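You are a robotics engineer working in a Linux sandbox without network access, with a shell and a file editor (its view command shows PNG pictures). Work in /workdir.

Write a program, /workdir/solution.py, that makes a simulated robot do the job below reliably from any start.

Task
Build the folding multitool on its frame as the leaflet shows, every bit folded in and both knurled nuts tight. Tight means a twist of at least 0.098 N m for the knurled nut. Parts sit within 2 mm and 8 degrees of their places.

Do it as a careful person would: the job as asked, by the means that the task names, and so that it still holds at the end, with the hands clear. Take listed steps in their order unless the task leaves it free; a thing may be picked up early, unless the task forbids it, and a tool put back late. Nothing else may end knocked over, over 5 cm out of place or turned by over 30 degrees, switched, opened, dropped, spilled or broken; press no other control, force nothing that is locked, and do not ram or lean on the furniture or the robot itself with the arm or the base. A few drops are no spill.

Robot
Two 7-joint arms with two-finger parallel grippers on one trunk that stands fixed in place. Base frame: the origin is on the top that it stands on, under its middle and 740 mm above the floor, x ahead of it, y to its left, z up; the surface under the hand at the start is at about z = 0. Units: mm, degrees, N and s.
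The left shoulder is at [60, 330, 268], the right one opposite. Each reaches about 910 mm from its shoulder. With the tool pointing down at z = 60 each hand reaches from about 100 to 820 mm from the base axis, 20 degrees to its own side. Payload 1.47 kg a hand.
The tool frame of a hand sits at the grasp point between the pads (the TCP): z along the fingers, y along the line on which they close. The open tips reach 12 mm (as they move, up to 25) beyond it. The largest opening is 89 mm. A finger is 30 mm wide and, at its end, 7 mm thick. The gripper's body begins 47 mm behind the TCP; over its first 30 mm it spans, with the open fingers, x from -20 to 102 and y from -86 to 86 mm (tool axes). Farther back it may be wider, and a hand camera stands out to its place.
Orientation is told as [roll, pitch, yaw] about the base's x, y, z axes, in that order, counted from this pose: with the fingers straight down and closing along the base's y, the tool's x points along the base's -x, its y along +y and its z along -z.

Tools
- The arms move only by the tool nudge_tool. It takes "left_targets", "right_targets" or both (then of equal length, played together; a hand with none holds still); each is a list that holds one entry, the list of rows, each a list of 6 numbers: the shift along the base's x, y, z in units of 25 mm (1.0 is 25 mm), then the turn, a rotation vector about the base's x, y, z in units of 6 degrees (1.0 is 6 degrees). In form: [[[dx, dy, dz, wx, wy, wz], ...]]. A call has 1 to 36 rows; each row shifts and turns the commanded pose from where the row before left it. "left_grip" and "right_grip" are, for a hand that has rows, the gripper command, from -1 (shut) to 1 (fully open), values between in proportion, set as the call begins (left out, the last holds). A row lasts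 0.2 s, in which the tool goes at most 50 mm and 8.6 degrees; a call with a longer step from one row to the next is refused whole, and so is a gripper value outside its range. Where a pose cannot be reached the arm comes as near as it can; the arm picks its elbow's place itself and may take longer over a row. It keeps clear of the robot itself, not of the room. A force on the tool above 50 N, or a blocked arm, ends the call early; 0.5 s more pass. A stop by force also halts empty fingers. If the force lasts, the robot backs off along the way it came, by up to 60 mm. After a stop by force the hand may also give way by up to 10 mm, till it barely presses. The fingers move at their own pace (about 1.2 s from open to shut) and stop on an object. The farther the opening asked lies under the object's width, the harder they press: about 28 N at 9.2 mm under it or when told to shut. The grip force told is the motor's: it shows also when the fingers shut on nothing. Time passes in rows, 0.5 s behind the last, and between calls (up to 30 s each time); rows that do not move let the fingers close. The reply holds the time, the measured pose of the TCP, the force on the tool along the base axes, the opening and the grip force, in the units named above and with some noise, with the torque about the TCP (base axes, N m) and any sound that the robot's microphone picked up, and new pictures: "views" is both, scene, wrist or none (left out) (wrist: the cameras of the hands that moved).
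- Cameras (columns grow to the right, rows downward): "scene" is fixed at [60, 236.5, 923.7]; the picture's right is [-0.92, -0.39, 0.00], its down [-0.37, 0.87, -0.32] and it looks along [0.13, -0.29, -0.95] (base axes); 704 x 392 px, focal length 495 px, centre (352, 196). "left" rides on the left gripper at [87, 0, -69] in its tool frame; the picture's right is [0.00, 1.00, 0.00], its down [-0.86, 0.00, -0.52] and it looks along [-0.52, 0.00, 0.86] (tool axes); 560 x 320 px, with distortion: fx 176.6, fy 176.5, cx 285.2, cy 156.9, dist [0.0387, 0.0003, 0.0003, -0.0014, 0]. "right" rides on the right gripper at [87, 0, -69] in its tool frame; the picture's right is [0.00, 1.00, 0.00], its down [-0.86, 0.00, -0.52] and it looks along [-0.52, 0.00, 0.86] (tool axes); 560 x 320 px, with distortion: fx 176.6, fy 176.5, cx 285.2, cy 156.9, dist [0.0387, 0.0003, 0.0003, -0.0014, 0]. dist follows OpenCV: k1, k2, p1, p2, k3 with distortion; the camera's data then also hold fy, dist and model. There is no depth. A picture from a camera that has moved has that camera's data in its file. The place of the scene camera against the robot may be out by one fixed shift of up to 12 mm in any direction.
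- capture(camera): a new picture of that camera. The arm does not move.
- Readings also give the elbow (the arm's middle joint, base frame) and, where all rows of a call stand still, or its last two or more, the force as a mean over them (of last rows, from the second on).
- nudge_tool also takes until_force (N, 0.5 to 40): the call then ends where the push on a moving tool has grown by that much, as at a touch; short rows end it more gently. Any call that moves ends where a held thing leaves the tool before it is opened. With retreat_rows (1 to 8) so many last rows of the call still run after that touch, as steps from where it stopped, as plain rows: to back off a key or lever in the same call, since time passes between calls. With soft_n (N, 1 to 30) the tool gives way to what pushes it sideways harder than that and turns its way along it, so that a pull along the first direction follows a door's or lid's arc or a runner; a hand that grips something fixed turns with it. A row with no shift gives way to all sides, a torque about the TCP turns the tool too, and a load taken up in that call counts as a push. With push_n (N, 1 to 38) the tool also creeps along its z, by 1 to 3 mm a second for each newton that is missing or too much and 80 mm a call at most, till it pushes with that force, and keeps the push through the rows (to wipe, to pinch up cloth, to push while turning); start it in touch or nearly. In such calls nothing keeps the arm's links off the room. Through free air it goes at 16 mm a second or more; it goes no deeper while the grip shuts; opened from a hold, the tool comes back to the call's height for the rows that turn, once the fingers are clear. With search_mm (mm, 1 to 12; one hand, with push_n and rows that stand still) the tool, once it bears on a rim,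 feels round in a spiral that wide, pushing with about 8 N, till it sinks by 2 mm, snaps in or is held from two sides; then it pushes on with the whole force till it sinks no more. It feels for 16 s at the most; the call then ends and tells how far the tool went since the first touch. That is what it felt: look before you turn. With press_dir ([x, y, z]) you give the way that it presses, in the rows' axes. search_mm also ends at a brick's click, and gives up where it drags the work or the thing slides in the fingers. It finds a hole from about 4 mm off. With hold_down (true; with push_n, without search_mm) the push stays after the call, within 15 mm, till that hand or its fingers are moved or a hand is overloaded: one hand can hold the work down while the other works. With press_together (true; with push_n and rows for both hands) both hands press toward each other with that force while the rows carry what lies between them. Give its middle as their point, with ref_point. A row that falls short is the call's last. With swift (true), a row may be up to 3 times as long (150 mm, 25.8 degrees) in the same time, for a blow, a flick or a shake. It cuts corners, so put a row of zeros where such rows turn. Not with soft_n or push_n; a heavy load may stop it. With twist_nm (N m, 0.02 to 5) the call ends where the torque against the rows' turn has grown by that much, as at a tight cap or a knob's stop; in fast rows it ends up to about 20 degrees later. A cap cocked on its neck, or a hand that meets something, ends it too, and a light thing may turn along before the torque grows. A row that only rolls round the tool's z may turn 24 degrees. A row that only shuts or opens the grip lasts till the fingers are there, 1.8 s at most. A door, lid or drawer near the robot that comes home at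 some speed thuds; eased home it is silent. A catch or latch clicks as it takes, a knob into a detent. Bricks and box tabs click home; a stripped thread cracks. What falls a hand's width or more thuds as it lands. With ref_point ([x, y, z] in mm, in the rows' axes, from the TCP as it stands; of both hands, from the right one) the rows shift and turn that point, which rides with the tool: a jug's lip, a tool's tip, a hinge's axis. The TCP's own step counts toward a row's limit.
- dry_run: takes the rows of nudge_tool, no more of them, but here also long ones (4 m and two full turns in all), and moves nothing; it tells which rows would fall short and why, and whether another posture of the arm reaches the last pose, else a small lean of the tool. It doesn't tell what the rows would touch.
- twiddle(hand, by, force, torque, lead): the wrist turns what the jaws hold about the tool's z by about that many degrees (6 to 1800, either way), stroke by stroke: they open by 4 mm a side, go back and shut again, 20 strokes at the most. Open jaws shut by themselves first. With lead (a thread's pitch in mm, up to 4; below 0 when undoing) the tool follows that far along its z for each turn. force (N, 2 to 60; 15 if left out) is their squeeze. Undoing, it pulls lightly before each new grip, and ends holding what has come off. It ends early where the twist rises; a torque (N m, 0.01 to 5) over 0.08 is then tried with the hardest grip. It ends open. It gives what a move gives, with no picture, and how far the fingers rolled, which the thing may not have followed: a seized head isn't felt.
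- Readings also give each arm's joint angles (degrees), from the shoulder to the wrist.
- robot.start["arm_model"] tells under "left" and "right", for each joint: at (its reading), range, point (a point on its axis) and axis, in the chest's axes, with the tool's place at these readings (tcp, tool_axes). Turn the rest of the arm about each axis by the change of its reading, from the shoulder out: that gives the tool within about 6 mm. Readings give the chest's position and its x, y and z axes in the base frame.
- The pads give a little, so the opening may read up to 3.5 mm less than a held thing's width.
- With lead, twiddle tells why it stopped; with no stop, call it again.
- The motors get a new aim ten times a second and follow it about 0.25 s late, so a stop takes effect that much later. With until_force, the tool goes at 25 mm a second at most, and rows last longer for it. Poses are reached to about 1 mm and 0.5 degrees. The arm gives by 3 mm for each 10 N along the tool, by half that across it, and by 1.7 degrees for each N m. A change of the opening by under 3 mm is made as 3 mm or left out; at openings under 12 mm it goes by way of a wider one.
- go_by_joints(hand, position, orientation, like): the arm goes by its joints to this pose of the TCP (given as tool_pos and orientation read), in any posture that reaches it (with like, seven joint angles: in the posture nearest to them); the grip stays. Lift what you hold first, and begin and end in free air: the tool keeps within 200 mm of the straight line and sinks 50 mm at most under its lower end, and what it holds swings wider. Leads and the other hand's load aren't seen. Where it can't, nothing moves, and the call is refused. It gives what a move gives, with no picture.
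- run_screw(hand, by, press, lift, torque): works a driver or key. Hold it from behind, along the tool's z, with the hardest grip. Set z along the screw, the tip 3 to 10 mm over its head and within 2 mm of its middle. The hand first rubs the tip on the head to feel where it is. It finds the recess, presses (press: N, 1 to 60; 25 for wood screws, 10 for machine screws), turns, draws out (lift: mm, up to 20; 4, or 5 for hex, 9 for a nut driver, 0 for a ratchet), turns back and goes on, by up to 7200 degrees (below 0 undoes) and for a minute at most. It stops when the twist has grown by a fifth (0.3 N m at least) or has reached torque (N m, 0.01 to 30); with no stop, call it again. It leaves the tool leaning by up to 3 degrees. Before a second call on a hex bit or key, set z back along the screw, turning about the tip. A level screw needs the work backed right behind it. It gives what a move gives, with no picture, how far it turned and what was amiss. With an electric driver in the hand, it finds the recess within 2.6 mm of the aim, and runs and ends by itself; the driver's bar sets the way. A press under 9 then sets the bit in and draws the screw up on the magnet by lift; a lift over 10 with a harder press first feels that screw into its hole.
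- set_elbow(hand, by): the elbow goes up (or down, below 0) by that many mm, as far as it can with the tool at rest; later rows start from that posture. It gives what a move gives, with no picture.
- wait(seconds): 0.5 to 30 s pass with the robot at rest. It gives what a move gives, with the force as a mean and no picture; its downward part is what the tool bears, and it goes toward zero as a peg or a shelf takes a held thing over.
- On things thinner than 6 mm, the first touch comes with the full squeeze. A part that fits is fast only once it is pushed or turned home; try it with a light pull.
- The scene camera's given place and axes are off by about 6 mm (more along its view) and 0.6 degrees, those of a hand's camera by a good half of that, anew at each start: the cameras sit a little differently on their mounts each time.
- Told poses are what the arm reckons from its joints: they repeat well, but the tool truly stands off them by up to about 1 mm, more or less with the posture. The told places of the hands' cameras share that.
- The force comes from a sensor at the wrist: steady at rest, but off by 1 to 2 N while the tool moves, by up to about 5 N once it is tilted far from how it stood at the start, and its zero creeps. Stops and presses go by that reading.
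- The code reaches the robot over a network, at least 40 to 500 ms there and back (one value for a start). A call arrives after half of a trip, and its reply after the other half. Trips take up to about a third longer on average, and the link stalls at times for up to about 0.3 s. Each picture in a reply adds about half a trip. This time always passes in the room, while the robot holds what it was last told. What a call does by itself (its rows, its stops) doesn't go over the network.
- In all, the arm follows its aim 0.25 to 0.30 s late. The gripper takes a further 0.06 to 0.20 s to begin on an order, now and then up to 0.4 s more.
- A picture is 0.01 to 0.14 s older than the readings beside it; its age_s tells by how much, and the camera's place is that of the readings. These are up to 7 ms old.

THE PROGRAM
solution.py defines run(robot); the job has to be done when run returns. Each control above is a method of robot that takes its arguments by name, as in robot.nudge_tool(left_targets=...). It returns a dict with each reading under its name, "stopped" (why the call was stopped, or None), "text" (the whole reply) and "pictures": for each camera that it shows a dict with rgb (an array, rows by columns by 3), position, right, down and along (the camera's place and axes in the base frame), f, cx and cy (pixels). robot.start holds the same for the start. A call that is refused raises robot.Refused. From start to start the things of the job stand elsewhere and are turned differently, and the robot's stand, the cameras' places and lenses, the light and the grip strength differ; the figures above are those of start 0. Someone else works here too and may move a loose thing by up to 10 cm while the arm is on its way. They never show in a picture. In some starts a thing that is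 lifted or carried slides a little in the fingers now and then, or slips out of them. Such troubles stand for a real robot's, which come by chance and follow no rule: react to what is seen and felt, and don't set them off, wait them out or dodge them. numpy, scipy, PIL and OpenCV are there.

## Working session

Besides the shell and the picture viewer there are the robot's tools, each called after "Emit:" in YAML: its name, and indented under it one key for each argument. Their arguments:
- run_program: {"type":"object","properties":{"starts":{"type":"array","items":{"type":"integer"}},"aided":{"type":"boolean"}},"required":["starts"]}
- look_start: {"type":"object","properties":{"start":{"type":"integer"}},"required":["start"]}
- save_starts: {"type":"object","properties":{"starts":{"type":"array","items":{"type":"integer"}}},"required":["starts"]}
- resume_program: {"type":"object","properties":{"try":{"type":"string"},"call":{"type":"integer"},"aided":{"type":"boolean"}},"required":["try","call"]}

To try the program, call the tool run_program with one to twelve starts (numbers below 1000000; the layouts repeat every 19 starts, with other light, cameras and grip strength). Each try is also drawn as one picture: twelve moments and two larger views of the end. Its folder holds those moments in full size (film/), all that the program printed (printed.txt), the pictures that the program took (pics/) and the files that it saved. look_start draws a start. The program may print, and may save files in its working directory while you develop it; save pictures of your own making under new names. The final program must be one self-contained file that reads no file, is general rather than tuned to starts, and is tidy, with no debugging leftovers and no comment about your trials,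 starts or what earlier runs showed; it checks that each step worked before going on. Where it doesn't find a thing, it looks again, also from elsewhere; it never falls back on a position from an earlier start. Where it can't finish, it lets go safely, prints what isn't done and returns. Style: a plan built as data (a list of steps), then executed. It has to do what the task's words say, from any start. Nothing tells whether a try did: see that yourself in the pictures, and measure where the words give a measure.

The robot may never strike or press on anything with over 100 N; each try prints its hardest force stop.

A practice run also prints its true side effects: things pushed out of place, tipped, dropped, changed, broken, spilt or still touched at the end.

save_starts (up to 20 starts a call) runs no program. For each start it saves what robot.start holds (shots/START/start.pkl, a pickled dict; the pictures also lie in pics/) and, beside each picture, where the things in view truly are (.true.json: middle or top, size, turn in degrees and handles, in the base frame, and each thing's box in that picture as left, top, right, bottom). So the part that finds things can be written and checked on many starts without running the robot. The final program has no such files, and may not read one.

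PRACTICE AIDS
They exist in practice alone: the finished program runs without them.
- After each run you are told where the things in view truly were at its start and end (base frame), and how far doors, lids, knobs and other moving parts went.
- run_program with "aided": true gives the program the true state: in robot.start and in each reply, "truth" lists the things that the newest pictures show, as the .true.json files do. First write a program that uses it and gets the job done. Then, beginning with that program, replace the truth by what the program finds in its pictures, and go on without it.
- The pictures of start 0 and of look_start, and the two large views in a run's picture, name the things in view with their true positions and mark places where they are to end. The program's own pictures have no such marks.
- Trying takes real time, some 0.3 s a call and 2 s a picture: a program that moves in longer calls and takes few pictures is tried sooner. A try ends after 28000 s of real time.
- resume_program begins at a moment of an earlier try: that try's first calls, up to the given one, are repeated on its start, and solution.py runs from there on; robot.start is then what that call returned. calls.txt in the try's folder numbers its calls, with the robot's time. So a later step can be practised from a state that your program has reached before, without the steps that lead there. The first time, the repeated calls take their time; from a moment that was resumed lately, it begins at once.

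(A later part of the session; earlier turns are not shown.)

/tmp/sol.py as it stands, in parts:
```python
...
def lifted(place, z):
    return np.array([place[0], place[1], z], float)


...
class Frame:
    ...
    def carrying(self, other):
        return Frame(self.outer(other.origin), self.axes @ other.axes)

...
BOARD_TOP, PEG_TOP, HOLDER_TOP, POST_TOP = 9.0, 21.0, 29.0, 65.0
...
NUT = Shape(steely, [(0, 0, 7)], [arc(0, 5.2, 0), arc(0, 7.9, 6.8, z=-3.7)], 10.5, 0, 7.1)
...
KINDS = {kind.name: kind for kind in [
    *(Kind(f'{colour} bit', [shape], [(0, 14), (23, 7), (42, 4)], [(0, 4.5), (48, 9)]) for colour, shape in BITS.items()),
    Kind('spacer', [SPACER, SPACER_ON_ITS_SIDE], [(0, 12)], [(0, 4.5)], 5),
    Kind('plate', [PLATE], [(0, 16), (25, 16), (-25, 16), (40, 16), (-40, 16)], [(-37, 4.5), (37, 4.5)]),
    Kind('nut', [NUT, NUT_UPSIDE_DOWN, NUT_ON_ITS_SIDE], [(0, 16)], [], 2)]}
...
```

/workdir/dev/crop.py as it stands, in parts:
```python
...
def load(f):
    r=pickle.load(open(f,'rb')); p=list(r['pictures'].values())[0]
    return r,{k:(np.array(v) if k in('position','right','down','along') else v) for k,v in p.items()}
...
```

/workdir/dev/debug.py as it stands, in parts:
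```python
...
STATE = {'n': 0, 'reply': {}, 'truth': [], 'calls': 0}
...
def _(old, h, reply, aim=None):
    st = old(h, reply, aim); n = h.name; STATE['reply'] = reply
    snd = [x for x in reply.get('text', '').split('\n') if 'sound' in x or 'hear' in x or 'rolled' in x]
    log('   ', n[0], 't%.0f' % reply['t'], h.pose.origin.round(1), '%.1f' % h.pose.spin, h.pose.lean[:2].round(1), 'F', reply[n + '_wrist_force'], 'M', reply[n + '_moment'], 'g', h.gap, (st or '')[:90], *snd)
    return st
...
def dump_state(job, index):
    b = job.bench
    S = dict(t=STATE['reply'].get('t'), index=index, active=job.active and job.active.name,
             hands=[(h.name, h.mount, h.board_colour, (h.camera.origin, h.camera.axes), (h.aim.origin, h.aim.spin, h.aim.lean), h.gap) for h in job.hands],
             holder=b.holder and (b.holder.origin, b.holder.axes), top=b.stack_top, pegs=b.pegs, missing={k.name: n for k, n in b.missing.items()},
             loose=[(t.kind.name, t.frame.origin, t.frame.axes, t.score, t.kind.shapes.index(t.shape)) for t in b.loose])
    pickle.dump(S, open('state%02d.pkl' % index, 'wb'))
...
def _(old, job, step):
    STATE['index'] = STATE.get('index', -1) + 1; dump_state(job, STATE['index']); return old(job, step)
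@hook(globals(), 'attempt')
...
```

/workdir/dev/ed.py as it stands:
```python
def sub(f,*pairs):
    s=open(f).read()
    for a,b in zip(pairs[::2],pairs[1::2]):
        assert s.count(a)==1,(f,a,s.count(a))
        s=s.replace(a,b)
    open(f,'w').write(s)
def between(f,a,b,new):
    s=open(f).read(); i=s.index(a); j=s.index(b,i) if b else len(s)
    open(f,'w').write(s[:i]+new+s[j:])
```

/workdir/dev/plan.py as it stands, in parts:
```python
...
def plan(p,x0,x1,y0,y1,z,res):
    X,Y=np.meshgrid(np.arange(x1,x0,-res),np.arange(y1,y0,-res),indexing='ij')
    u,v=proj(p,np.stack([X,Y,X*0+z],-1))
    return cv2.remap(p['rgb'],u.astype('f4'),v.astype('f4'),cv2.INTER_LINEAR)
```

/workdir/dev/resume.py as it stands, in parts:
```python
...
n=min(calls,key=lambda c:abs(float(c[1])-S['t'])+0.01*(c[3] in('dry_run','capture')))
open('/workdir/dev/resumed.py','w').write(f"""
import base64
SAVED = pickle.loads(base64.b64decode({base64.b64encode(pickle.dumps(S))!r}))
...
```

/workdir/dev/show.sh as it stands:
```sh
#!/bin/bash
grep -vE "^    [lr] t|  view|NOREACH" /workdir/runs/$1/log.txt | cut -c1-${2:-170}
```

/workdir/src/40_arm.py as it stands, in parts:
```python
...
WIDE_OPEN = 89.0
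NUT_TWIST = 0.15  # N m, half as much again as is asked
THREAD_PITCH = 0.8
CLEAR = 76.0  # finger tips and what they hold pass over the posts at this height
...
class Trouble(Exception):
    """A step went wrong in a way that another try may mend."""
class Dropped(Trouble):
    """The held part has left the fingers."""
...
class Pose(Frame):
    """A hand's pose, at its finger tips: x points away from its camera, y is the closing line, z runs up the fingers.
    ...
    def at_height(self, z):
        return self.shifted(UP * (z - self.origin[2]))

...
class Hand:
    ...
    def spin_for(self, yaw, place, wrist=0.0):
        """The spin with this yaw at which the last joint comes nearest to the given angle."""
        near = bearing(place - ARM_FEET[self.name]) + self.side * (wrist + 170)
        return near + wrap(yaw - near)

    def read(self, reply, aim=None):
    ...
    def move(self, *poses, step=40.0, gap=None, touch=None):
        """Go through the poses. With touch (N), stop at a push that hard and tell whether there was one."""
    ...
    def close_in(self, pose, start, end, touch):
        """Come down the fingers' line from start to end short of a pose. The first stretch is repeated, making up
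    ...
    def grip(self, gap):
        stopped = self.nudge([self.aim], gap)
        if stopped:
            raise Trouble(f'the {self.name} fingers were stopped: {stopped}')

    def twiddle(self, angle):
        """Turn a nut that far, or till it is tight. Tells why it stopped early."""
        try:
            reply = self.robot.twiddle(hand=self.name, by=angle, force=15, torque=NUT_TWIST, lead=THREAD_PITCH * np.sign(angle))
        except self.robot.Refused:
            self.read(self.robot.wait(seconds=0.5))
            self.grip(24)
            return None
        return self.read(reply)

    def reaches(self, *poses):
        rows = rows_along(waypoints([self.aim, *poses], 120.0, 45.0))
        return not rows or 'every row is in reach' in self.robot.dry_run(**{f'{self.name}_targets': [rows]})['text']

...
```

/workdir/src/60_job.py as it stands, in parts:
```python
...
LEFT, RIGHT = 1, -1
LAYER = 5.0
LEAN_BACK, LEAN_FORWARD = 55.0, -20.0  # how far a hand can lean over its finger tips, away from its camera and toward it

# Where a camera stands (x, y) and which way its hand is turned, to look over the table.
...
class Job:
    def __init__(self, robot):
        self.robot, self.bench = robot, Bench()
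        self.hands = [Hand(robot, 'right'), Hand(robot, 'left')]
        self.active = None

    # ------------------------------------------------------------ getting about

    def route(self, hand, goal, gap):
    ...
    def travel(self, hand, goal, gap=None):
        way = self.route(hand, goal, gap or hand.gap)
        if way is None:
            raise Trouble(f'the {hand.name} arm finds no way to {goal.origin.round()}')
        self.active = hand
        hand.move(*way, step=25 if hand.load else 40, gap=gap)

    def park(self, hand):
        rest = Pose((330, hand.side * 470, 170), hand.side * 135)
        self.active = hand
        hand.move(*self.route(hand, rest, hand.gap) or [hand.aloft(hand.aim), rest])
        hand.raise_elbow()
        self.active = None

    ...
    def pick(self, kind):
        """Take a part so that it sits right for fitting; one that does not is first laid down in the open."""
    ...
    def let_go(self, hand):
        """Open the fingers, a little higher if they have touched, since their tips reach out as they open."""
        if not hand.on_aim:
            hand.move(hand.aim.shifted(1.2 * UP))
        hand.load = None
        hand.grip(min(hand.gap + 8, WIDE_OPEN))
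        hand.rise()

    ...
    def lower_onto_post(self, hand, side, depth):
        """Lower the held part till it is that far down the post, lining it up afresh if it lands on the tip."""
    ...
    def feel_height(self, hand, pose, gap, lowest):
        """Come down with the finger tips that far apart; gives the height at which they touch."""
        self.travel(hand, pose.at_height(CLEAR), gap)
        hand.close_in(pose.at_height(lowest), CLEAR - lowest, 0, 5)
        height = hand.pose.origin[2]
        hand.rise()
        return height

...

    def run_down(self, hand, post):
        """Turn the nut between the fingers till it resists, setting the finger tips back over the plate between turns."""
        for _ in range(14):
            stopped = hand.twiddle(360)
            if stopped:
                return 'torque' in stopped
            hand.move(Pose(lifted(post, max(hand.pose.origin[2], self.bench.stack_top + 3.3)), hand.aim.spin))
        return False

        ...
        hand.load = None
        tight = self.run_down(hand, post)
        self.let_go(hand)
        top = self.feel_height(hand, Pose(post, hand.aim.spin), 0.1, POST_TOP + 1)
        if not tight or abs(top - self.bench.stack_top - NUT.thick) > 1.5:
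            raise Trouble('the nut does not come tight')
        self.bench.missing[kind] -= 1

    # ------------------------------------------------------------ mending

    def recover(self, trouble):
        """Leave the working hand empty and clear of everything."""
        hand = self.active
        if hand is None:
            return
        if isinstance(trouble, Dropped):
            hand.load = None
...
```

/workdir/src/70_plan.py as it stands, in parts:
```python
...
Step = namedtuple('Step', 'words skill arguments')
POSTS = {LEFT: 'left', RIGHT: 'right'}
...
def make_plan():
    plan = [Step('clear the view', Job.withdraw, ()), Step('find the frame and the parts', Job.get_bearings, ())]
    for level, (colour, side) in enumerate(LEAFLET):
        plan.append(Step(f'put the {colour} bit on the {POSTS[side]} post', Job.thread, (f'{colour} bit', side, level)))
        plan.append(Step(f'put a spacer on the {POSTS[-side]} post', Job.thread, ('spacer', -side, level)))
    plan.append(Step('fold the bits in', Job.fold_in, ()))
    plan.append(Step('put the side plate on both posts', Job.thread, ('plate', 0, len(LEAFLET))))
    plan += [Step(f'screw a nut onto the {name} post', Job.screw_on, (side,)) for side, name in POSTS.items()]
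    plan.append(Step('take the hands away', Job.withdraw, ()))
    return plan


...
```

```bash
cd /workdir && grep -n -B14 -A6 "arm was blocked" runs/024_start3/log.txt | cut -c1-200 | head -60; grep -n "right_joint angles\|right_elbow" runs/024_start3/log.txt; python3 - <<'EOF'
import pickle
s=pickle.load(open('/workdir/shots/0/start.pkl','rb'))
for h in ('left','right'):
    m=s['arm_model'][h]
    print(h, m if not isinstance(m,dict) else {k:v for k,v in m.items()})
EOF
```

```text
222-    r t1736 [260.7   8.   76.3] -102.1 [0.1 0.6] F [0.9, -1.6, 0.4] M [0.25, 0.14, 0.02] g 0.0 
223-FELT 68.20142011166976
224-TROUBLE the nut does not come tight
225-== recover the nut does not come tight
226-    r t1738 [260.7   8.   76.3] -102.1 [0.  0.6] F [0.9, -1.7, 0.2] M [0.27, 0.13, 0.01] g 8.0 
227-    r t1739 [260.3   8.2  82.2] -102.1 [0.  0.6] F [0.8, -1.6, 0.1] M [0.24, 0.11, 0.01] g 8.0 
228-    r t1740 [260.3   8.1  82.1] -102.1 [0.  0.6] F [0.8, -1.6, 0.2] M [0.24, 0.12, 0.01] g 8.0 
229-== screw_on -1
230-    r t1741 [289.4  63.4 170.2] -90.0 [ 0.1 -0.3] F [1.0, -1.7, 0.0] M [0.26, 0.16, 0.02] g 87.1 
231-  view 7
232-    r t1743 [ 290.2 -136.9  170.3] -90.1 [ 0.1 -0.4] F [1.1, -1.5, 0.3] M [0.23, 0.17, 0.02] g 88.8 
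233-  view 8
234-    r t1745 [ 289.5 -316.4  170. ] -90.1 [ 0.1 -0.3] F [0.9, -1.7, 0.3] M [0.26, 0.14, 0.02] g 88.8 
235-  view 9
236:    r t1748 [ 328.7 -466.7  168.9] -134.4 [0.1 0.4] F [1.0, -1.8, 0.4] M [0.28, 0.15, 0.01] g 88.8 stopped in row 7 (right hand): the arm was blocked (forearm on something outside); the com
237:TROUBLE the right arm was stopped: stopped in row 7 (right hand): the arm was blocked (forearm on something outside); the commanded pose is now the measured one
238:== recover the right arm was stopped: stopped in row 7 (right hand): the arm was blocked (forearm on something outside); the commanded pose is now the measured one
239-    r t1750 [ 328.5 -466.7  169.9] -134.4 [0.1 0.3] F [0.8, -1.7, 0.5] M [0.26, 0.12, 0.02] g 88.8 
240-    r t1750 [ 328.5 -466.7  169.9] -134.4 [0.1 0.3] F [0.6, -1.6, 0.5] M [0.24, 0.09, 0.01] g 88.8 
241-    r t1752 [ 328.3 -466.8  175.8] -134.4 [0.1 0.3] F [0.6, -1.7, 0.2] M [0.27, 0.09, 0.02] g 88.8 
242-    r t1752 [ 328.3 -466.8  175.6] -134.4 [0.1 0.3] F [0.7, -1.8, 0.3] M [0.27, 0.11, 0.02] g 88.8 
243-== screw_on -1
244-    r t1756 [289.9  62.6 170.4] -89.9 [-0.3 -0.1] F [0.9, -1.7, 0.2] M [0.26, 0.14, 0.02] g 88.8 
71:right_joint angles: [-173.5, 36.4, 1
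183:right_joint angles: [-43.2, 2.5, 102.6, 143.8, -4.7, 36.7, 154.1]
184:right_elbow: [95.9, -293.0, 561.1]
left {'at': [61.01, -25.04, -22.46, 117.27, -9.31, 86.16, -138.82], 'range': [[-175.0, 175.0], [-116.0, 118.0], [-175.0, 175.0], [-3.0, 181.0], [-175.0, 175.0], [-95.0, 178.0], [-175.0, 175.0]], 'point': [[60.0, 330.0, 0.0], [60.0, 330.0, 0.0], [-0.1, 438.5, 265.5], [38.7, 409.8, 286.0], [308.4, 191.2, 339.2], [308.4, 191.2, 339.2], [365.6, 141.2, 242.2]], 'axis': [[0.0, 0.0, -1.0], [0.8747, 0.4847, 0.0], [0.2052, -0.3703, -0.906], [0.6406, 0.7507, -0.1617], [-0.7517, 0.656, 0.0674], [0.6575, 0.7535, -0.0003], [0.0005, -0.0001, 1.0]], 'slides': [False, False, False, False, False, False, False], 'tcp': [365.5, 141.2, 92.4], 'tool_axes': [[-1.0, -0.0013, 0.0005], [-0.0013, 1.0, 0.0001], [-0.0005, 0.0001, -1.0]]}
right {'at': [74.99, -42.23, -41.02, 121.56, -26.22, 92.62, -139.13], 'range': [[-175.0, 175.0], [-116.0, 118.0], [-175.0, 175.0], [-3.0, 181.0], [-175.0, 175.0], [-95.0, 178.0], [-175.0, 175.0]], 'point': [[60.0, -330.0, 0.0], [60.0, -330.0, 0.0], [9.0, -520.2, 217.0], [49.9, -500.8, 243.6], [328.4, -304.4, 328.3], [328.4, -304.4, 328.3], [385.7, -254.7, 231.2]], 'axis': [[0.0, 0.0, 1.0], [-0.9659, 0.2589, 0.0], [-0.174, -0.6492, 0.7405], [-0.603, 0.6647, 0.4411], [0.7545, 0.6548, 0.0445], [-0.6555, 0.7552, -0.0004], [-0.0006, -0.0011, -1.0]], 'slides': [False, False, False, False, False, False, False], 'tcp': [385.6, -254.8, 81.4], 'tool_axes': [[-1.0, -0.0015, 0.0006], [-0.0015, 1.0, -0.0011], [-0.0006, -0.0011, -1.0]]}
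```

View /workdir/runs/024_start3/film.png

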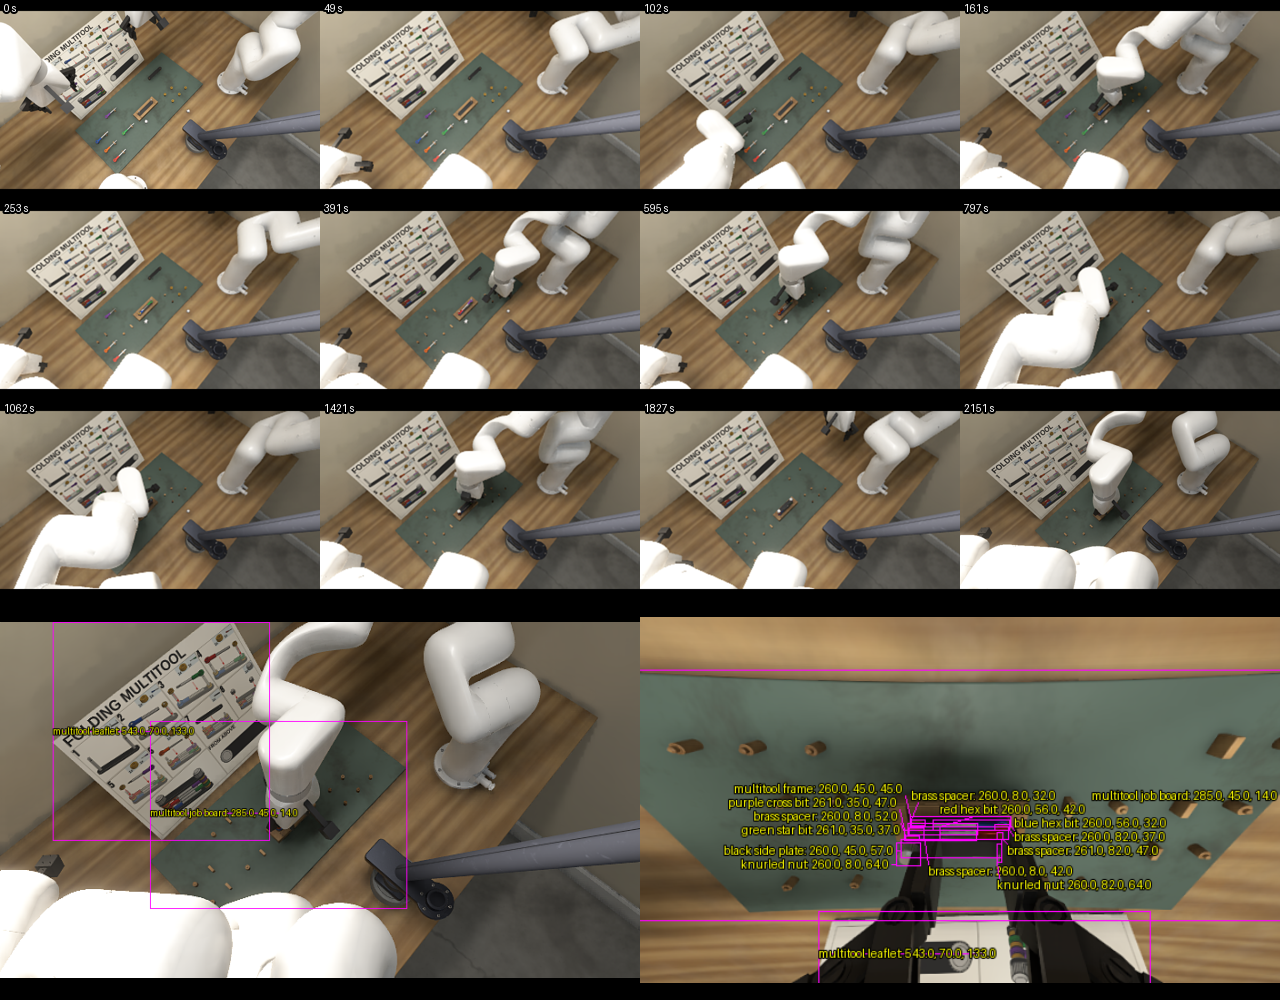

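```bash
cd /workdir && cat > /tmp/e.py <<'EOF'
import sys; sys.path.insert(0,'/workdir/dev')
from ed import *
between('src/60_job.py','    def run_down(self, hand, post):','    # ------------------------------------------------------------ mending','''    def start_nut(self, side):
        """Set a nut on a post and give it its first turns."""
        kind = KINDS['nut']
        hand = self.pick(kind)
        post = self.lower_onto_post(hand, side, 0.6).carrying(hand.load.frame).origin
        hand.load = None
        self.nuts[side] = hand, post
        self.bench.missing[kind] -= 1
        hand.twiddle(540, SEATED)
        self.let_go(hand)

    def turn_nut(self, hand, post, angle, twist):
        """Turn a nut with the finger tips just clear of the plate. Tells whether it resists with that twist."""
        hand.move(Pose(lifted(post, self.bench.stack_top + 2.2 + THREAD_PITCH * angle / 360), hand.aim.spin), step=3)
        return hand.twiddle(angle, twist)

    def tighten(self, side):
        """Run a nut down, turn it as hard as the fingers can, and test its twist and its height."""
        if side not in self.nuts:
            self.start_nut(side)
        hand, post = self.nuts[side]
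        pose = Pose(lifted(post, self.bench.stack_top + 4), hand.spin_for(self.bench.holder.yaw + 90 - 90 * hand.side, post))
        self.travel(hand, pose.at_height(CLEAR), 26)
        if hand.close_in(pose, CLEAR - pose.origin[2], 0, 5):
            raise Trouble('the fingers meet something beside the nut')
        tight = False
        for _ in range(6):
            if self.turn_nut(hand, post, 540, SEATED):
                self.turn_nut(hand, post, 90, HARDEST)
                tight = self.turn_nut(hand, post, 45, TIGHT)
                break
        self.let_go(hand)
        proud = self.feel_height(hand, Pose(post, hand.aim.spin), 0.1, POST_TOP + 1) - self.bench.stack_top - NUT.thick
        if proud < -1.8:
            del self.nuts[side]
            self.bench.missing[KINDS['nut']] += 1
            raise Dropped(KINDS['nut'])
        if not tight or proud > 1.5:
            raise Trouble('the nut does not come tight')

''')
between('src/40_arm.py','    def twiddle(self, angle):','    def reaches(self, *poses):','''    def twiddle(self, angle, twist):
        """Turn a nut that far, or till it resists with that twist (N m). Tells whether it did."""
        try:
            reply = self.robot.twiddle(hand=self.name, by=angle, force=15, torque=twist, lead=THREAD_PITCH * np.sign(angle))
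        except self.robot.Refused:
            self.read(self.robot.wait(seconds=0.5))
            self.grip(24)
            return False
        return 'torque' in (self.read(reply) or '')

''')
sub('src/40_arm.py',"NUT_TWIST = 0.15  # N m, half as much again as is asked\n","")
sub('src/60_job.py',"LAYER = 5.0\n","LAYER = 5.0\nSEATED, TIGHT, HARDEST = 0.06, 0.11, 0.16  # a nut's twists in N m; the task asks for 0.098\n",
 "        self.active = None\n\n    # ------------------------------------------------------------ getting about","        self.active = None\n        self.nuts = {}  # for each post that has a nut on it: the hand that turns it, and its place\n\n    # ------------------------------------------------------------ getting about",
 "rest = Pose((330, hand.side * 470, 170), hand.side * 135)","rest = Pose((350, hand.side * 400, 170), hand.side * 135)")
sub('src/70_plan.py',"""    plan += [Step(f'screw a nut onto the {name} post', Job.screw_on, (side,)) for side, name in POSTS.items()]
""","""    for side, name in POSTS.items():
        plan.append(Step(f'start a nut on the {name} post', Job.start_nut, (side,)))
        plan.append(Step(f'tighten the {name} nut', Job.tighten, (side,)))
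""")
sub('dev/debug.py',"'g', h.gap, (st","'g', h.gap, reply[n + '_grip_force'], 'E', [round(x) for x in reply[n + '_elbow']], 'J', [round(x) for x in reply[n + '_joint angles']], (st",
 "loose=[(t.kind.name","nuts={s: (h.name, p) for s, (h, p) in job.nuts.items()},\n             loose=[(t.kind.name")
sub('dev/resume.py',"    STATE['index'] =","    job.nuts = {{s: (next(h for h in job.hands if h.name == n), p) for s, (n, p) in SAVED.get('nuts', {{}}).items()}}\n    STATE['index'] =")
EOF
python3 /tmp/e.py && dev/build.sh debug
```

```text
(no output)
```

Emit:
run_program:
  starts: [0,1,5,14,9,6]
  aided: true

```text
start 0: the program ran to its end; ended at 1095 s after 606 calls; force stops 0; side effects: none; picture: runs/026_start0/film.png
truly, at the start (base frame, mm): blue hex bit middle [305.0, 214.0, 24.0], turned -90.0 degrees; green star bit middle [250.0, 113.0, 24.0], turned -90.0 degrees; red hex bit middle [195.0, 213.0, 24.0], turned -90.0 degrees; brass spacer middle [195.0, -205.0, 24.0], turned -90.0 degrees; purple cross bit middle [360.0, 114.0, 24.0], turned -90.0 degrees; brass spacer middle [243.0, -115.0, 24.0], turned -90.0 degrees; orange hex bit middle [250.0, 213.0, 24.0], turned -90.0 degrees; brass spacer middle [243.0, -160.0, 24.0], turned -90.0 degrees; black side plate middle [355.0, -165.0, 23.0], turned -90.0 degrees; knurled nut middle [119.0, 100.0, 5.0], turned -78.0 degrees; knurled nut middle [406.0, -182.0, 14.0], turned -155.0 degrees; multitool leaflet middle [551.0, -18.0, 133.0], turned -92.0 degrees; multitool frame middle [260.0, -5.0, 45.0], turned -90.0 degrees; multitool job board middle [285.0, -5.0, 14.0], turned -90.0 degrees
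truly, at the end (base frame, mm): black side plate middle [260.0, -5.0, 57.0], turned -90.0 degrees; knurled nut middle [260.0, 32.0, 64.0], turned -83.0 degrees; knurled nut middle [260.0, -42.0, 64.0], turned -176.0 degrees; multitool frame middle [260.0, -5.0, 45.0], turned -90.0 degrees; multitool leaflet middle [551.0, -18.0, 133.0], turned -92.0 degrees; multitool job board middle [285.0, -5.0, 14.0], turned -90.0 degrees
The multitool is built and both nuts are tight.

start 1: the program ran to its end; ended at 1730 s after 973 calls; force stops 0; side effects: none; picture: runs/026_start1/film.png
truly, at the start (base frame, mm): blue hex bit middle [355.0, 214.0, 24.0], turned -90.0 degrees; brass spacer middle [245.0, -115.0, 24.0], turned -90.0 degrees; green star bit middle [300.0, 114.0, 24.0], turned -90.0 degrees; brass spacer middle [245.0, -160.0, 24.0], turned -90.0 degrees; red hex bit middle [245.0, 213.0, 24.0], turned -90.0 degrees; brass spacer middle [245.0, -205.0, 24.0], turned -90.0 degrees; purple cross bit middle [410.0, 114.0, 24.0], turned -90.0 degrees; brass spacer middle [293.0, -115.0, 24.0], turned -90.0 degrees; orange hex bit middle [300.0, 214.0, 24.0], turned -90.0 degrees; brass spacer middle [293.0, -160.0, 24.0], turned -90.0 degrees; black side plate middle [405.0, -165.0, 23.0], turned -90.0 degrees; knurled nut middle [158.0, -186.0, 5.0], turned 37.0 degrees; knurled nut middle [436.0, -109.0, 14.0], turned -99.0 degrees; multitool frame middle [310.0, -5.0, 45.0], turned -90.0 degrees; multitool job board middle [335.0, -5.0, 14.0], turned -90.0 degrees; multitool leaflet middle [601.0, -13.0, 133.0], turned -92.0 degrees
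truly, at the end (base frame, mm): blue hex bit middle [310.0, 6.0, 32.0], turned -89.0 degrees; green star bit middle [311.0, -15.0, 37.0], turned 90.0 degrees; red hex bit middle [310.0, 6.0, 42.0], turned -89.0 degrees; black side plate middle [310.0, -4.0, 57.0], turned -89.0 degrees; knurled nut middle [311.0, -42.0, 64.0], turned 19.0 degrees; knurled nut middle [310.0, 32.0, 64.0], turned -102.0 degrees; multitool frame middle [310.0, -5.0, 45.0], turned -89.0 degrees; multitool job board middle [335.0, -5.0, 14.0], turned -90.0 degrees
put the green bit on the right post: the green bit jams on the post
put the green bit on the right post: the green bit jams on the post
put the green bit on the right post: the green bit jams on the post
put a spacer on the right post: the spacer jams on the post
The multitool is built and both nuts are tight.

start 5: the program ran to its end; ended at 1288 s after 658 calls; force stops 0; side effects: none; picture: runs/026_start5/film.png
truly, at the start (base frame, mm): blue hex bit middle [355.0, 214.0, 24.0], turned -90.0 degrees; brass spacer middle [245.0, -115.0, 24.0], turned -90.0 degrees; green star bit middle [300.0, 114.0, 24.0], turned -90.0 degrees; brass spacer middle [245.0, -160.0, 24.0], turned -90.0 degrees; red hex bit middle [245.0, 214.0, 24.0], turned -90.0 degrees; brass spacer middle [245.0, -205.0, 24.0], turned -90.0 degrees; purple cross bit middle [410.0, 114.0, 24.0], turned -90.0 degrees; brass spacer middle [293.0, -115.0, 24.0], turned -90.0 degrees; orange hex bit middle [300.0, 214.0, 24.0], turned -90.0 degrees; brass spacer middle [293.0, -160.0, 24.0], turned -90.0 degrees; black side plate middle [405.0, -165.0, 23.0], turned -90.0 degrees; knurled nut middle [407.0, -216.0, 14.0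], turned 17.0 degrees; knurled nut middle [201.0, 61.0, 14.0], turned -156.0 degrees; multitool frame middle [310.0, -5.0, 45.0], turned -90.0 degrees; multitool leaflet middle [610.0, 29.0, 133.0], turned -89.0 degrees; multitool job board middle [335.0, -5.0, 14.0], turned -90.0 degrees
truly, at the end (base frame, mm): black side plate middle [310.0, -5.0, 57.0], turned -89.0 degrees; knurled nut middle [310.0, -42.0, 64.0], turned -22.0 degrees; knurled nut middle [310.0, 32.0, 64.0], turned -163.0 degrees; multitool frame middle [310.0, -5.0, 45.0], turned -89.0 degrees; multitool job board middle [335.0, -5.0, 14.0], turned -90.0 degrees
put the green bit on the right post: the green bit slipped out of the fingers
The multitool is built and both nuts are tight.

start 14: the program ran to its end; ended at 1140 s after 762 calls; force stops 0; side effects: none; picture: runs/026_start14/film.png
truly, at the start (base frame, mm): blue hex bit middle [305.0, 164.0, 24.0], turned -90.0 degrees; brass spacer middle [195.0, -165.0, 24.0], turned -90.0 degrees; green star bit middle [250.0, 63.0, 24.0], turned -90.0 degrees; brass spacer middle [195.0, -210.0, 24.0], turned -90.0 degrees; red hex bit middle [195.0, 163.0, 24.0], turned -90.0 degrees; brass spacer middle [195.0, -255.0, 24.0], turned -90.0 degrees; purple cross bit middle [360.0, 64.0, 24.0], turned -90.0 degrees; brass spacer middle [243.0, -165.0, 24.0], turned -90.0 degrees; orange hex bit middle [250.0, 163.0, 24.0], turned -90.0 degrees; brass spacer middle [243.0, -210.0, 24.0], turned -90.0 degrees; black side plate middle [355.0, -215.0, 23.0], turned -90.0 degrees; knurled nut middle [293.0, -201.0, 14.0], turned 137.0 degrees; knurled nut middle [308.0, 23.0, 14.0], turned 18.0 degrees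; multitool leaflet middle [546.0, -52.0, 133.0], turned -91.0 degrees; multitool frame middle [260.0, -55.0, 45.0], turned -90.0 degrees; multitool job board middle [285.0, -55.0, 14.0], turned -90.0 degrees
truly, at the end (base frame, mm): blue hex bit middle [260.0, -44.0, 32.0], turned -90.0 degrees; black side plate middle [260.0, -54.0, 57.0], turned -90.0 degrees; knurled nut middle [260.0, -92.0, 64.0], turned 178.0 degrees; knurled nut middle [260.0, -18.0, 64.0], turned -20.0 degrees; multitool frame middle [260.0, -55.0, 45.0], turned -90.0 degrees; multitool job board middle [285.0, -55.0, 14.0], turned -90.0 degrees; multitool leaflet middle [546.0, -52.0, 133.0], turned -91.0 degrees
put the purple bit on the right post: the purple bit jams on the post
The multitool is built and both nuts are tight.

start 9: the program ran to its end; ended at 963 s after 715 calls; force stops 0; side effects: none; picture: runs/026_start9/film.png
truly, at the start (base frame, mm): blue hex bit middle [305.0, 164.0, 24.0], turned -90.0 degrees; brass spacer middle [195.0, -165.0, 24.0], turned -90.0 degrees; green star bit middle [250.0, 63.0, 24.0], turned -90.0 degrees; brass spacer middle [195.0, -210.0, 24.0], turned -90.0 degrees; red hex bit middle [195.0, 163.0, 24.0], turned -90.0 degrees; brass spacer middle [195.0, -255.0, 24.0], turned -90.0 degrees; purple cross bit middle [360.0, 64.0, 24.0], turned -90.0 degrees; brass spacer middle [243.0, -165.0, 24.0], turned -90.0 degrees; orange hex bit middle [250.0, 163.0, 24.0], turned -90.0 degrees; brass spacer middle [243.0, -210.0, 24.0], turned -90.0 degrees; black side plate middle [355.0, -215.0, 23.0], turned -90.0 degrees; knurled nut middle [118.0, -175.0, 5.0], turned -43.0 degrees; knurled nut middle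 [8.0, -117.0, 5.0], turned 162.0 degrees; multitool leaflet middle [545.0, -35.0, 133.0], turned -89.0 degrees; multitool frame middle [260.0, -55.0, 45.0], turned -90.0 degrees; multitool job board middle [285.0, -55.0, 14.0], turned -90.0 degrees
truly, at the end (base frame, mm): blue hex bit middle [260.0, -45.0, 32.0], turned -90.0 degrees; green star bit middle [261.0, -66.0, 36.0], turned 89.0 degrees; brass spacer middle [195.0, -210.0, 24.0], turned -90.0 degrees; red hex bit middle [261.0, -45.0, 42.0], turned -88.0 degrees; brass spacer middle [195.0, -255.0, 24.0], turned -90.0 degrees; purple cross bit middle [364.0, -54.0, 12.0], turned -89.0 degrees; orange hex bit middle [250.0, 163.0, 24.0], turned -90.0 degrees; brass spacer middle [261.0, -93.0, 42.0], turned -88.0 degrees; black side plate middle [355.0, -215.0, 23.0], turned -90.0 degrees; knurled nut middle [118.0, -175.0, 5.0], turned -43.0 degrees; knurled nut middle [8.0, -117.0, 5.0], turned 162.0 degrees; multitool frame middle [260.0, -56.0, 45.0], turned -90.0 degrees; multitool job board middle [285.0, -55.0, 14.0], turned -90.0 degrees; multitool leaflet middle [545.0, -35.0, 133.0], turned -89.0 degrees
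put the purple bit on the right post: the purple bit jams on the post
put the purple bit on the right post: the purple bit does not go onto the post
put the purple bit on the right post: the purple bit jams on the post
put the purple bit on the right post: the purple bit jams on the post
put the purple bit on the right post: the purple bit jams on the post
put the purple bit on the right post: the purple bit does not go onto the post
put the purple bit on the right post: the purple bit jams on the post
put the purple bit on the right post: the purple bit jams on the post
Not done: put the purple bit on the right post; put a spacer on the left post; put the orange bit on the left post; put a spacer on the right post; fold the bits in; put the side plate on both posts; start a nut on the left post; tighten the left nut; start a nut on the right post; tighten the right nut; take the hands away

start 6: the program ran to its end; ended at 773 s after 590 calls; force stops 0; side effects: none; picture: runs/026_start6/film.png
truly, at the start (base frame, mm): blue hex bit middle [355.0, 214.0, 24.0], turned -90.0 degrees; brass spacer middle [245.0, -115.0, 24.0], turned -90.0 degrees; green star bit middle [300.0, 114.0, 24.0], turned -90.0 degrees; brass spacer middle [245.0, -160.0, 24.0], turned -90.0 degrees; red hex bit middle [245.0, 213.0, 24.0], turned -90.0 degrees; brass spacer middle [245.0, -205.0, 24.0], turned -90.0 degrees; purple cross bit middle [410.0, 114.0, 24.0], turned -90.0 degrees; brass spacer middle [293.0, -115.0, 24.0], turned -90.0 degrees; orange hex bit middle [300.0, 214.0, 24.0], turned -90.0 degrees; brass spacer middle [293.0, -160.0, 24.0], turned -90.0 degrees; black side plate middle [405.0, -165.0, 23.0], turned -90.0 degrees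; knurled nut middle [231.0, 42.0, 14.0], turned 29.0 degrees; knurled nut middle [178.0, -268.0, 5.0], turned 71.0 degrees; multitool leaflet middle [601.0, -35.0, 133.0], turned -89.0 degrees; multitool frame middle [310.0, -5.0, 45.0], turned -90.0 degrees; multitool job board middle [335.0, -5.0, 14.0], turned -90.0 degrees
truly, at the end (base frame, mm): green star bit middle [307.0, -15.0, 36.0], turned 94.0 degrees; brass spacer middle [310.0, 32.0, 48.0], turned -74.0 degrees; red hex bit middle [312.0, 6.0, 40.0], turned -86.0 degrees; purple cross bit middle [307.0, -15.0, 45.0], turned 94.0 degrees; orange hex bit middle [312.0, 6.0, 51.0], turned -86.0 degrees; black side plate middle [405.0, -165.0, 23.0], turned -90.0 degrees; knurled nut middle [231.0, 42.0, 14.0], turned 29.0 degrees; knurled nut middle [178.0, -268.0, 5.0], turned 71.0 degrees; multitool frame middle [310.0, -5.0, 45.0], turned -90.0 degrees; multitool job board middle [335.0, -5.0, 14.0], turned -90.0 degrees
fold the bits in: a bit sticks out
fold the bits in: a bit sticks out
fold the bits in: a bit sticks out
fold the bits in: a bit sticks out
fold the bits in: a bit sticks out
fold the bits in: a bit sticks out
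fold the bits in: a bit sticks out
fold the bits in: a bit sticks out
Not done: fold the bits in; put the side plate on both posts; start a nut on the left post; tighten the left nut; start a nut on the right post; tighten the right nut; take the hands away
```

```bash
cd /workdir; ls -la --time-style=full-iso runs/026_start*/log.txt runs/025_start3/log.txt runs/024_start3/log.txt runs/026_start0/v001.pkl runs/025_start3/v001.pkl runs/024_start3/v001.pkl; dev/show.sh 026_start9 150 | awk '/thread purple/{f=1} f' | head -70
```

```text
-rw-r--r-- 1 agent agent  36264 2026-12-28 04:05:17.993892284 +0000 runs/024_start3/log.txt
-rw-r--r-- 1 agent agent 540562 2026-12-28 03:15:57.477892284 +0000 runs/024_start3/v001.pkl
-rw-r--r-- 1 agent agent  30437 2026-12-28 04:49:50.854102357 +0000 runs/025_start3/log.txt
-rw-r--r-- 1 agent agent 540688 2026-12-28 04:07:00.679626083 +0000 runs/025_start3/v001.pkl
-rw-r--r-- 1 agent agent  70488 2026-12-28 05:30:22.061892284 +0000 runs/026_start0/log.txt
-rw-r--r-- 1 agent agent 540843 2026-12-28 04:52:41.321339641 +0000 runs/026_start0/v001.pkl
-rw-r--r-- 1 agent agent 130190 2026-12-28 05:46:12.261892284 +0000 runs/026_start1/log.txt
-rw-r--r-- 1 agent agent  97162 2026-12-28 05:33:03.969892284 +0000 runs/026_start14/log.txt
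-rw-r--r-- 1 agent agent  75021 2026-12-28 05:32:24.737892284 +0000 runs/026_start5/log.txt
-rw-r--r-- 1 agent agent  65914 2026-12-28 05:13:08.257892284 +0000 runs/026_start6/log.txt
-rw-r--r-- 1 agent agent  89066 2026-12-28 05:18:26.598112256 +0000 runs/026_start9/log.txt
== thread purple bit -1 3
GRASP left [361.27  89.57  14.5 ] 90 lean 0 gap 25 cost 2.9 True
MEAS purple bit 0 True 1.86 [359.87  89.68  26.  ] y-89.9 t0.0 [43, 44] TRUE [360.0, 64.0, 24.0] y-90.0 t0
GRASP left [359.87  89.68  20.5 ] 90 lean 0 gap 25 cost -1.1 True
POST -1 [260.34 -91.6   65.  ] off [0.06 0.02] merit 0.72 45
SEAT purple bit [-0.36  0.    5.4 ] diff [ 0.18  0.11 -0.  ] yaw 0.8 merit 0.70 45 TRUEDIFF [1.  0.3 0.5] t0
ON purple bit miss [-0.09  0.28 -5.3 ]
TROUBLE the purple bit jams on the post
== recover the purple bit jams on the post
LETGO purple bit foot 9.9 F [-0.3, 0.1, 0.3]
== thread purple bit -1 3
GRASP left [366.13 -30.67  10.2 ] 90 lean 0 gap 25 cost 4.5 True
MEAS purple bit 0 True 1.86 [365.95 -30.35  14.  ] y-90.8 t0.0 [46, 47] TRUE [365.0, -57.0, 12.0] y-91.0 t0
GRASP left [365.95 -30.35  10.2 ] 89 lean 0 gap 25 cost 1.5 True
POST -1 [260.51 -92.31  65.  ] off [ 0.23 -0.69] merit 0.70 48
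SEAT purple bit [0.12 0.   3.8 ] diff [-0.05  0.24  0.  ] yaw 0.1 merit 0.70 48 TRUEDIFF [ 0.8  0.7 -0.5] t1
POST -1 [260.73 -92.44  65.  ] off [ 0.46 -0.82] merit 0.83 49
SEAT purple bit [0.12 0.   3.8 ] diff [-0.02  0.21 -0.  ] yaw -0.1 merit 0.68 49 TRUEDIFF [ 0.5 -0.2 -0.7] t1
POST -1 [260.64 -92.36  65.  ] off [ 0.36 -0.74] merit 0.74 50
SEAT purple bit [0.12 0.   3.8 ] diff [-0.01  0.25 -0.  ] yaw 0.0 merit 0.68 50 TRUEDIFF [ 0.2  0.2 -0.6] t1
TROUBLE the purple bit does not go onto the post
== recover the purple bit does not go onto the post
LETGO purple bit foot 10.8 F [0.1, 0.1, 0.1]
== thread purple bit -1 3
GRASP left [366.67 -29.82  10.2 ] 90 lean 0 gap 25 cost 4.5 True
MEAS purple bit 0 True 1.87 [366.56 -29.76  14.  ] y-91.1 t0.0 [51, 52] TRUE [366.0, -56.0, 12.0] y-91.0 t0
GRASP left [366.56 -29.76  10.2 ] 89 lean 0 gap 25 cost 1.5 True
POST -1 [260.79 -91.94  65.  ] off [ 0.52 -0.32] merit 0.75 53
SEAT purple bit [0.23 0.   4.6 ] diff [0.25 0.08 0.  ] yaw 0.5 merit 0.69 53 TRUEDIFF [ 0.7 -0.4 -0.2] t1
POST -1 [260.44 -92.41  65.  ] off [ 0.16 -0.79] merit 0.82 54
SEAT purple bit [0.23 0.   4.6 ] diff [0.64 0.12 0.  ] yaw 0.0 merit 0.70 54 TRUEDIFF [ 0.2  0.4 -0.3] t0
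POST -1 [260.59 -92.29  65.  ] off [ 0.32 -0.67] merit 0.82 55
SEAT purple bit [0.23 0.   4.6 ] diff [0.42 0.04 0.  ] yaw -0.1 merit 0.69 55 TRUEDIFF [ 0.5 -0.2  0.2] t0
ON purple bit miss [ 0.15  0.75 -4.7 ]
TROUBLE the purple bit jams on the post
== recover the purple bit jams on the post
LETGO purple bit foot 10.1 F [-0.3, 0.1, -0.2]
== thread purple bit -1 3
GRASP left [364.06 -29.8   10.2 ] 91 lean 0 gap 25 cost 4.5 True
MEAS purple bit 0 True 1.85 [363.97 -29.29  14.  ] y-90.9 t0.0 [56, 57] TRUE [364.0, -56.0, 12.0] y-91.0 t0
GRASP left [363.97 -29.29  10.2 ] 89 lean 0 gap 25 cost 1.5 True
POST -1 [260.76 -92.38  65.  ] off [ 0.48 -0.76] merit 0.78 58
SEAT purple bit [0.3 0.  4.1] diff [ 0.16 -0.05  0.  ] yaw 2.9 merit 0.69 58 TRUEDIFF [ 0.9 -0.2 -0.5] t1
ON purple bit miss [-0.32  0.24 -5.4 ]
TROUBLE the purple bit jams on the post
== recover the purple bit jams on the post
LETGO purple bit foot 9.7 F [-0.1, 0.2, -0.1]
== thread purple bit -1 3
GRASP left [364.1  -29.94  10.2 ] 93 lean 0 gap 25 cost 4.5 True
MEAS purple bit 0 True 1.87 [364.25 -29.75  14.  ] y-88.6 t0.0 [59, 60] TRUE [365.0, -56.0, 12.0] y-88.0 t0
GRASP left [364.25 -29.75  10.2 ] 91 lean 0 gap 25 cost 1.5 True
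POST -1 [260.86 -92.65  65.  ] off [ 0.58 -1.03] merit 0.86 61
SEAT purple bit [0.35 0.   4.  ] diff [-0.15 -0.1  -0.  ] yaw -0.4 merit 0.70 61 TRUEDIFF [-0.1 -0.9 -0.2] t0
ON purple bit miss [-0.15  0.29 -5.6 ]
TROUBLE the purple bit jams on the post
== recover the purple bit jams on the post
LETGO purple bit foot 10.3 F [0.2, 0.4, -0.1]
== thread purple bit -1 3
GRASP left [364.26 -27.88  10.2 ] 90 lean 0 gap 25 cost 4.5 True
MEAS purple bit 0 True 1.88 [364.48 -28.07  14.  ] y-89.2 t0.0 [62, 63] TRUE [364.0, -54.0, 12.0] y-90.0 t0
GRASP left [364.48 -28.07  10.2 ] 91 lean 0 gap 25 cost 1.5 True
POST -1 [260.31 -92.6   65.  ] off [ 0.03 -0.98] merit 0.74 64
SEAT purple bit [-0.31  0.    4.  ] diff [0.44 0.22 0.  ] yaw 0.3 merit 0.69 64 TRUEDIFF [ 0.8 -0.   0.4] t0
POST -1 [260.8  -92.44  65.  ] off [ 0.52 -0.82] merit 0.88 65
SEAT purple bit [-0.31  0.    4.  ] diff [ 0.48  0.2  -0.  ] yaw -0.2 merit 0.68 65 TRUEDIFF [ 0.9  0.1 -0.2] t0
POST -1 [260.67 -92.58  65.  ] off [ 0.39 -0.97] merit 0.91 66
SEAT purple bit [-0.31  0.    4.  ] diff [0.49 0.17 0.  ] yaw -0.1 merit 0.68 66 TRUEDIFF [ 1.   0.2 -0.4] t0
TROUBLE the purple bit does not go onto the post
== recover the purple bit does not go onto the post
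LETGO purple bit foot 9.9 F [0.0, -0.1, -0.4]
```

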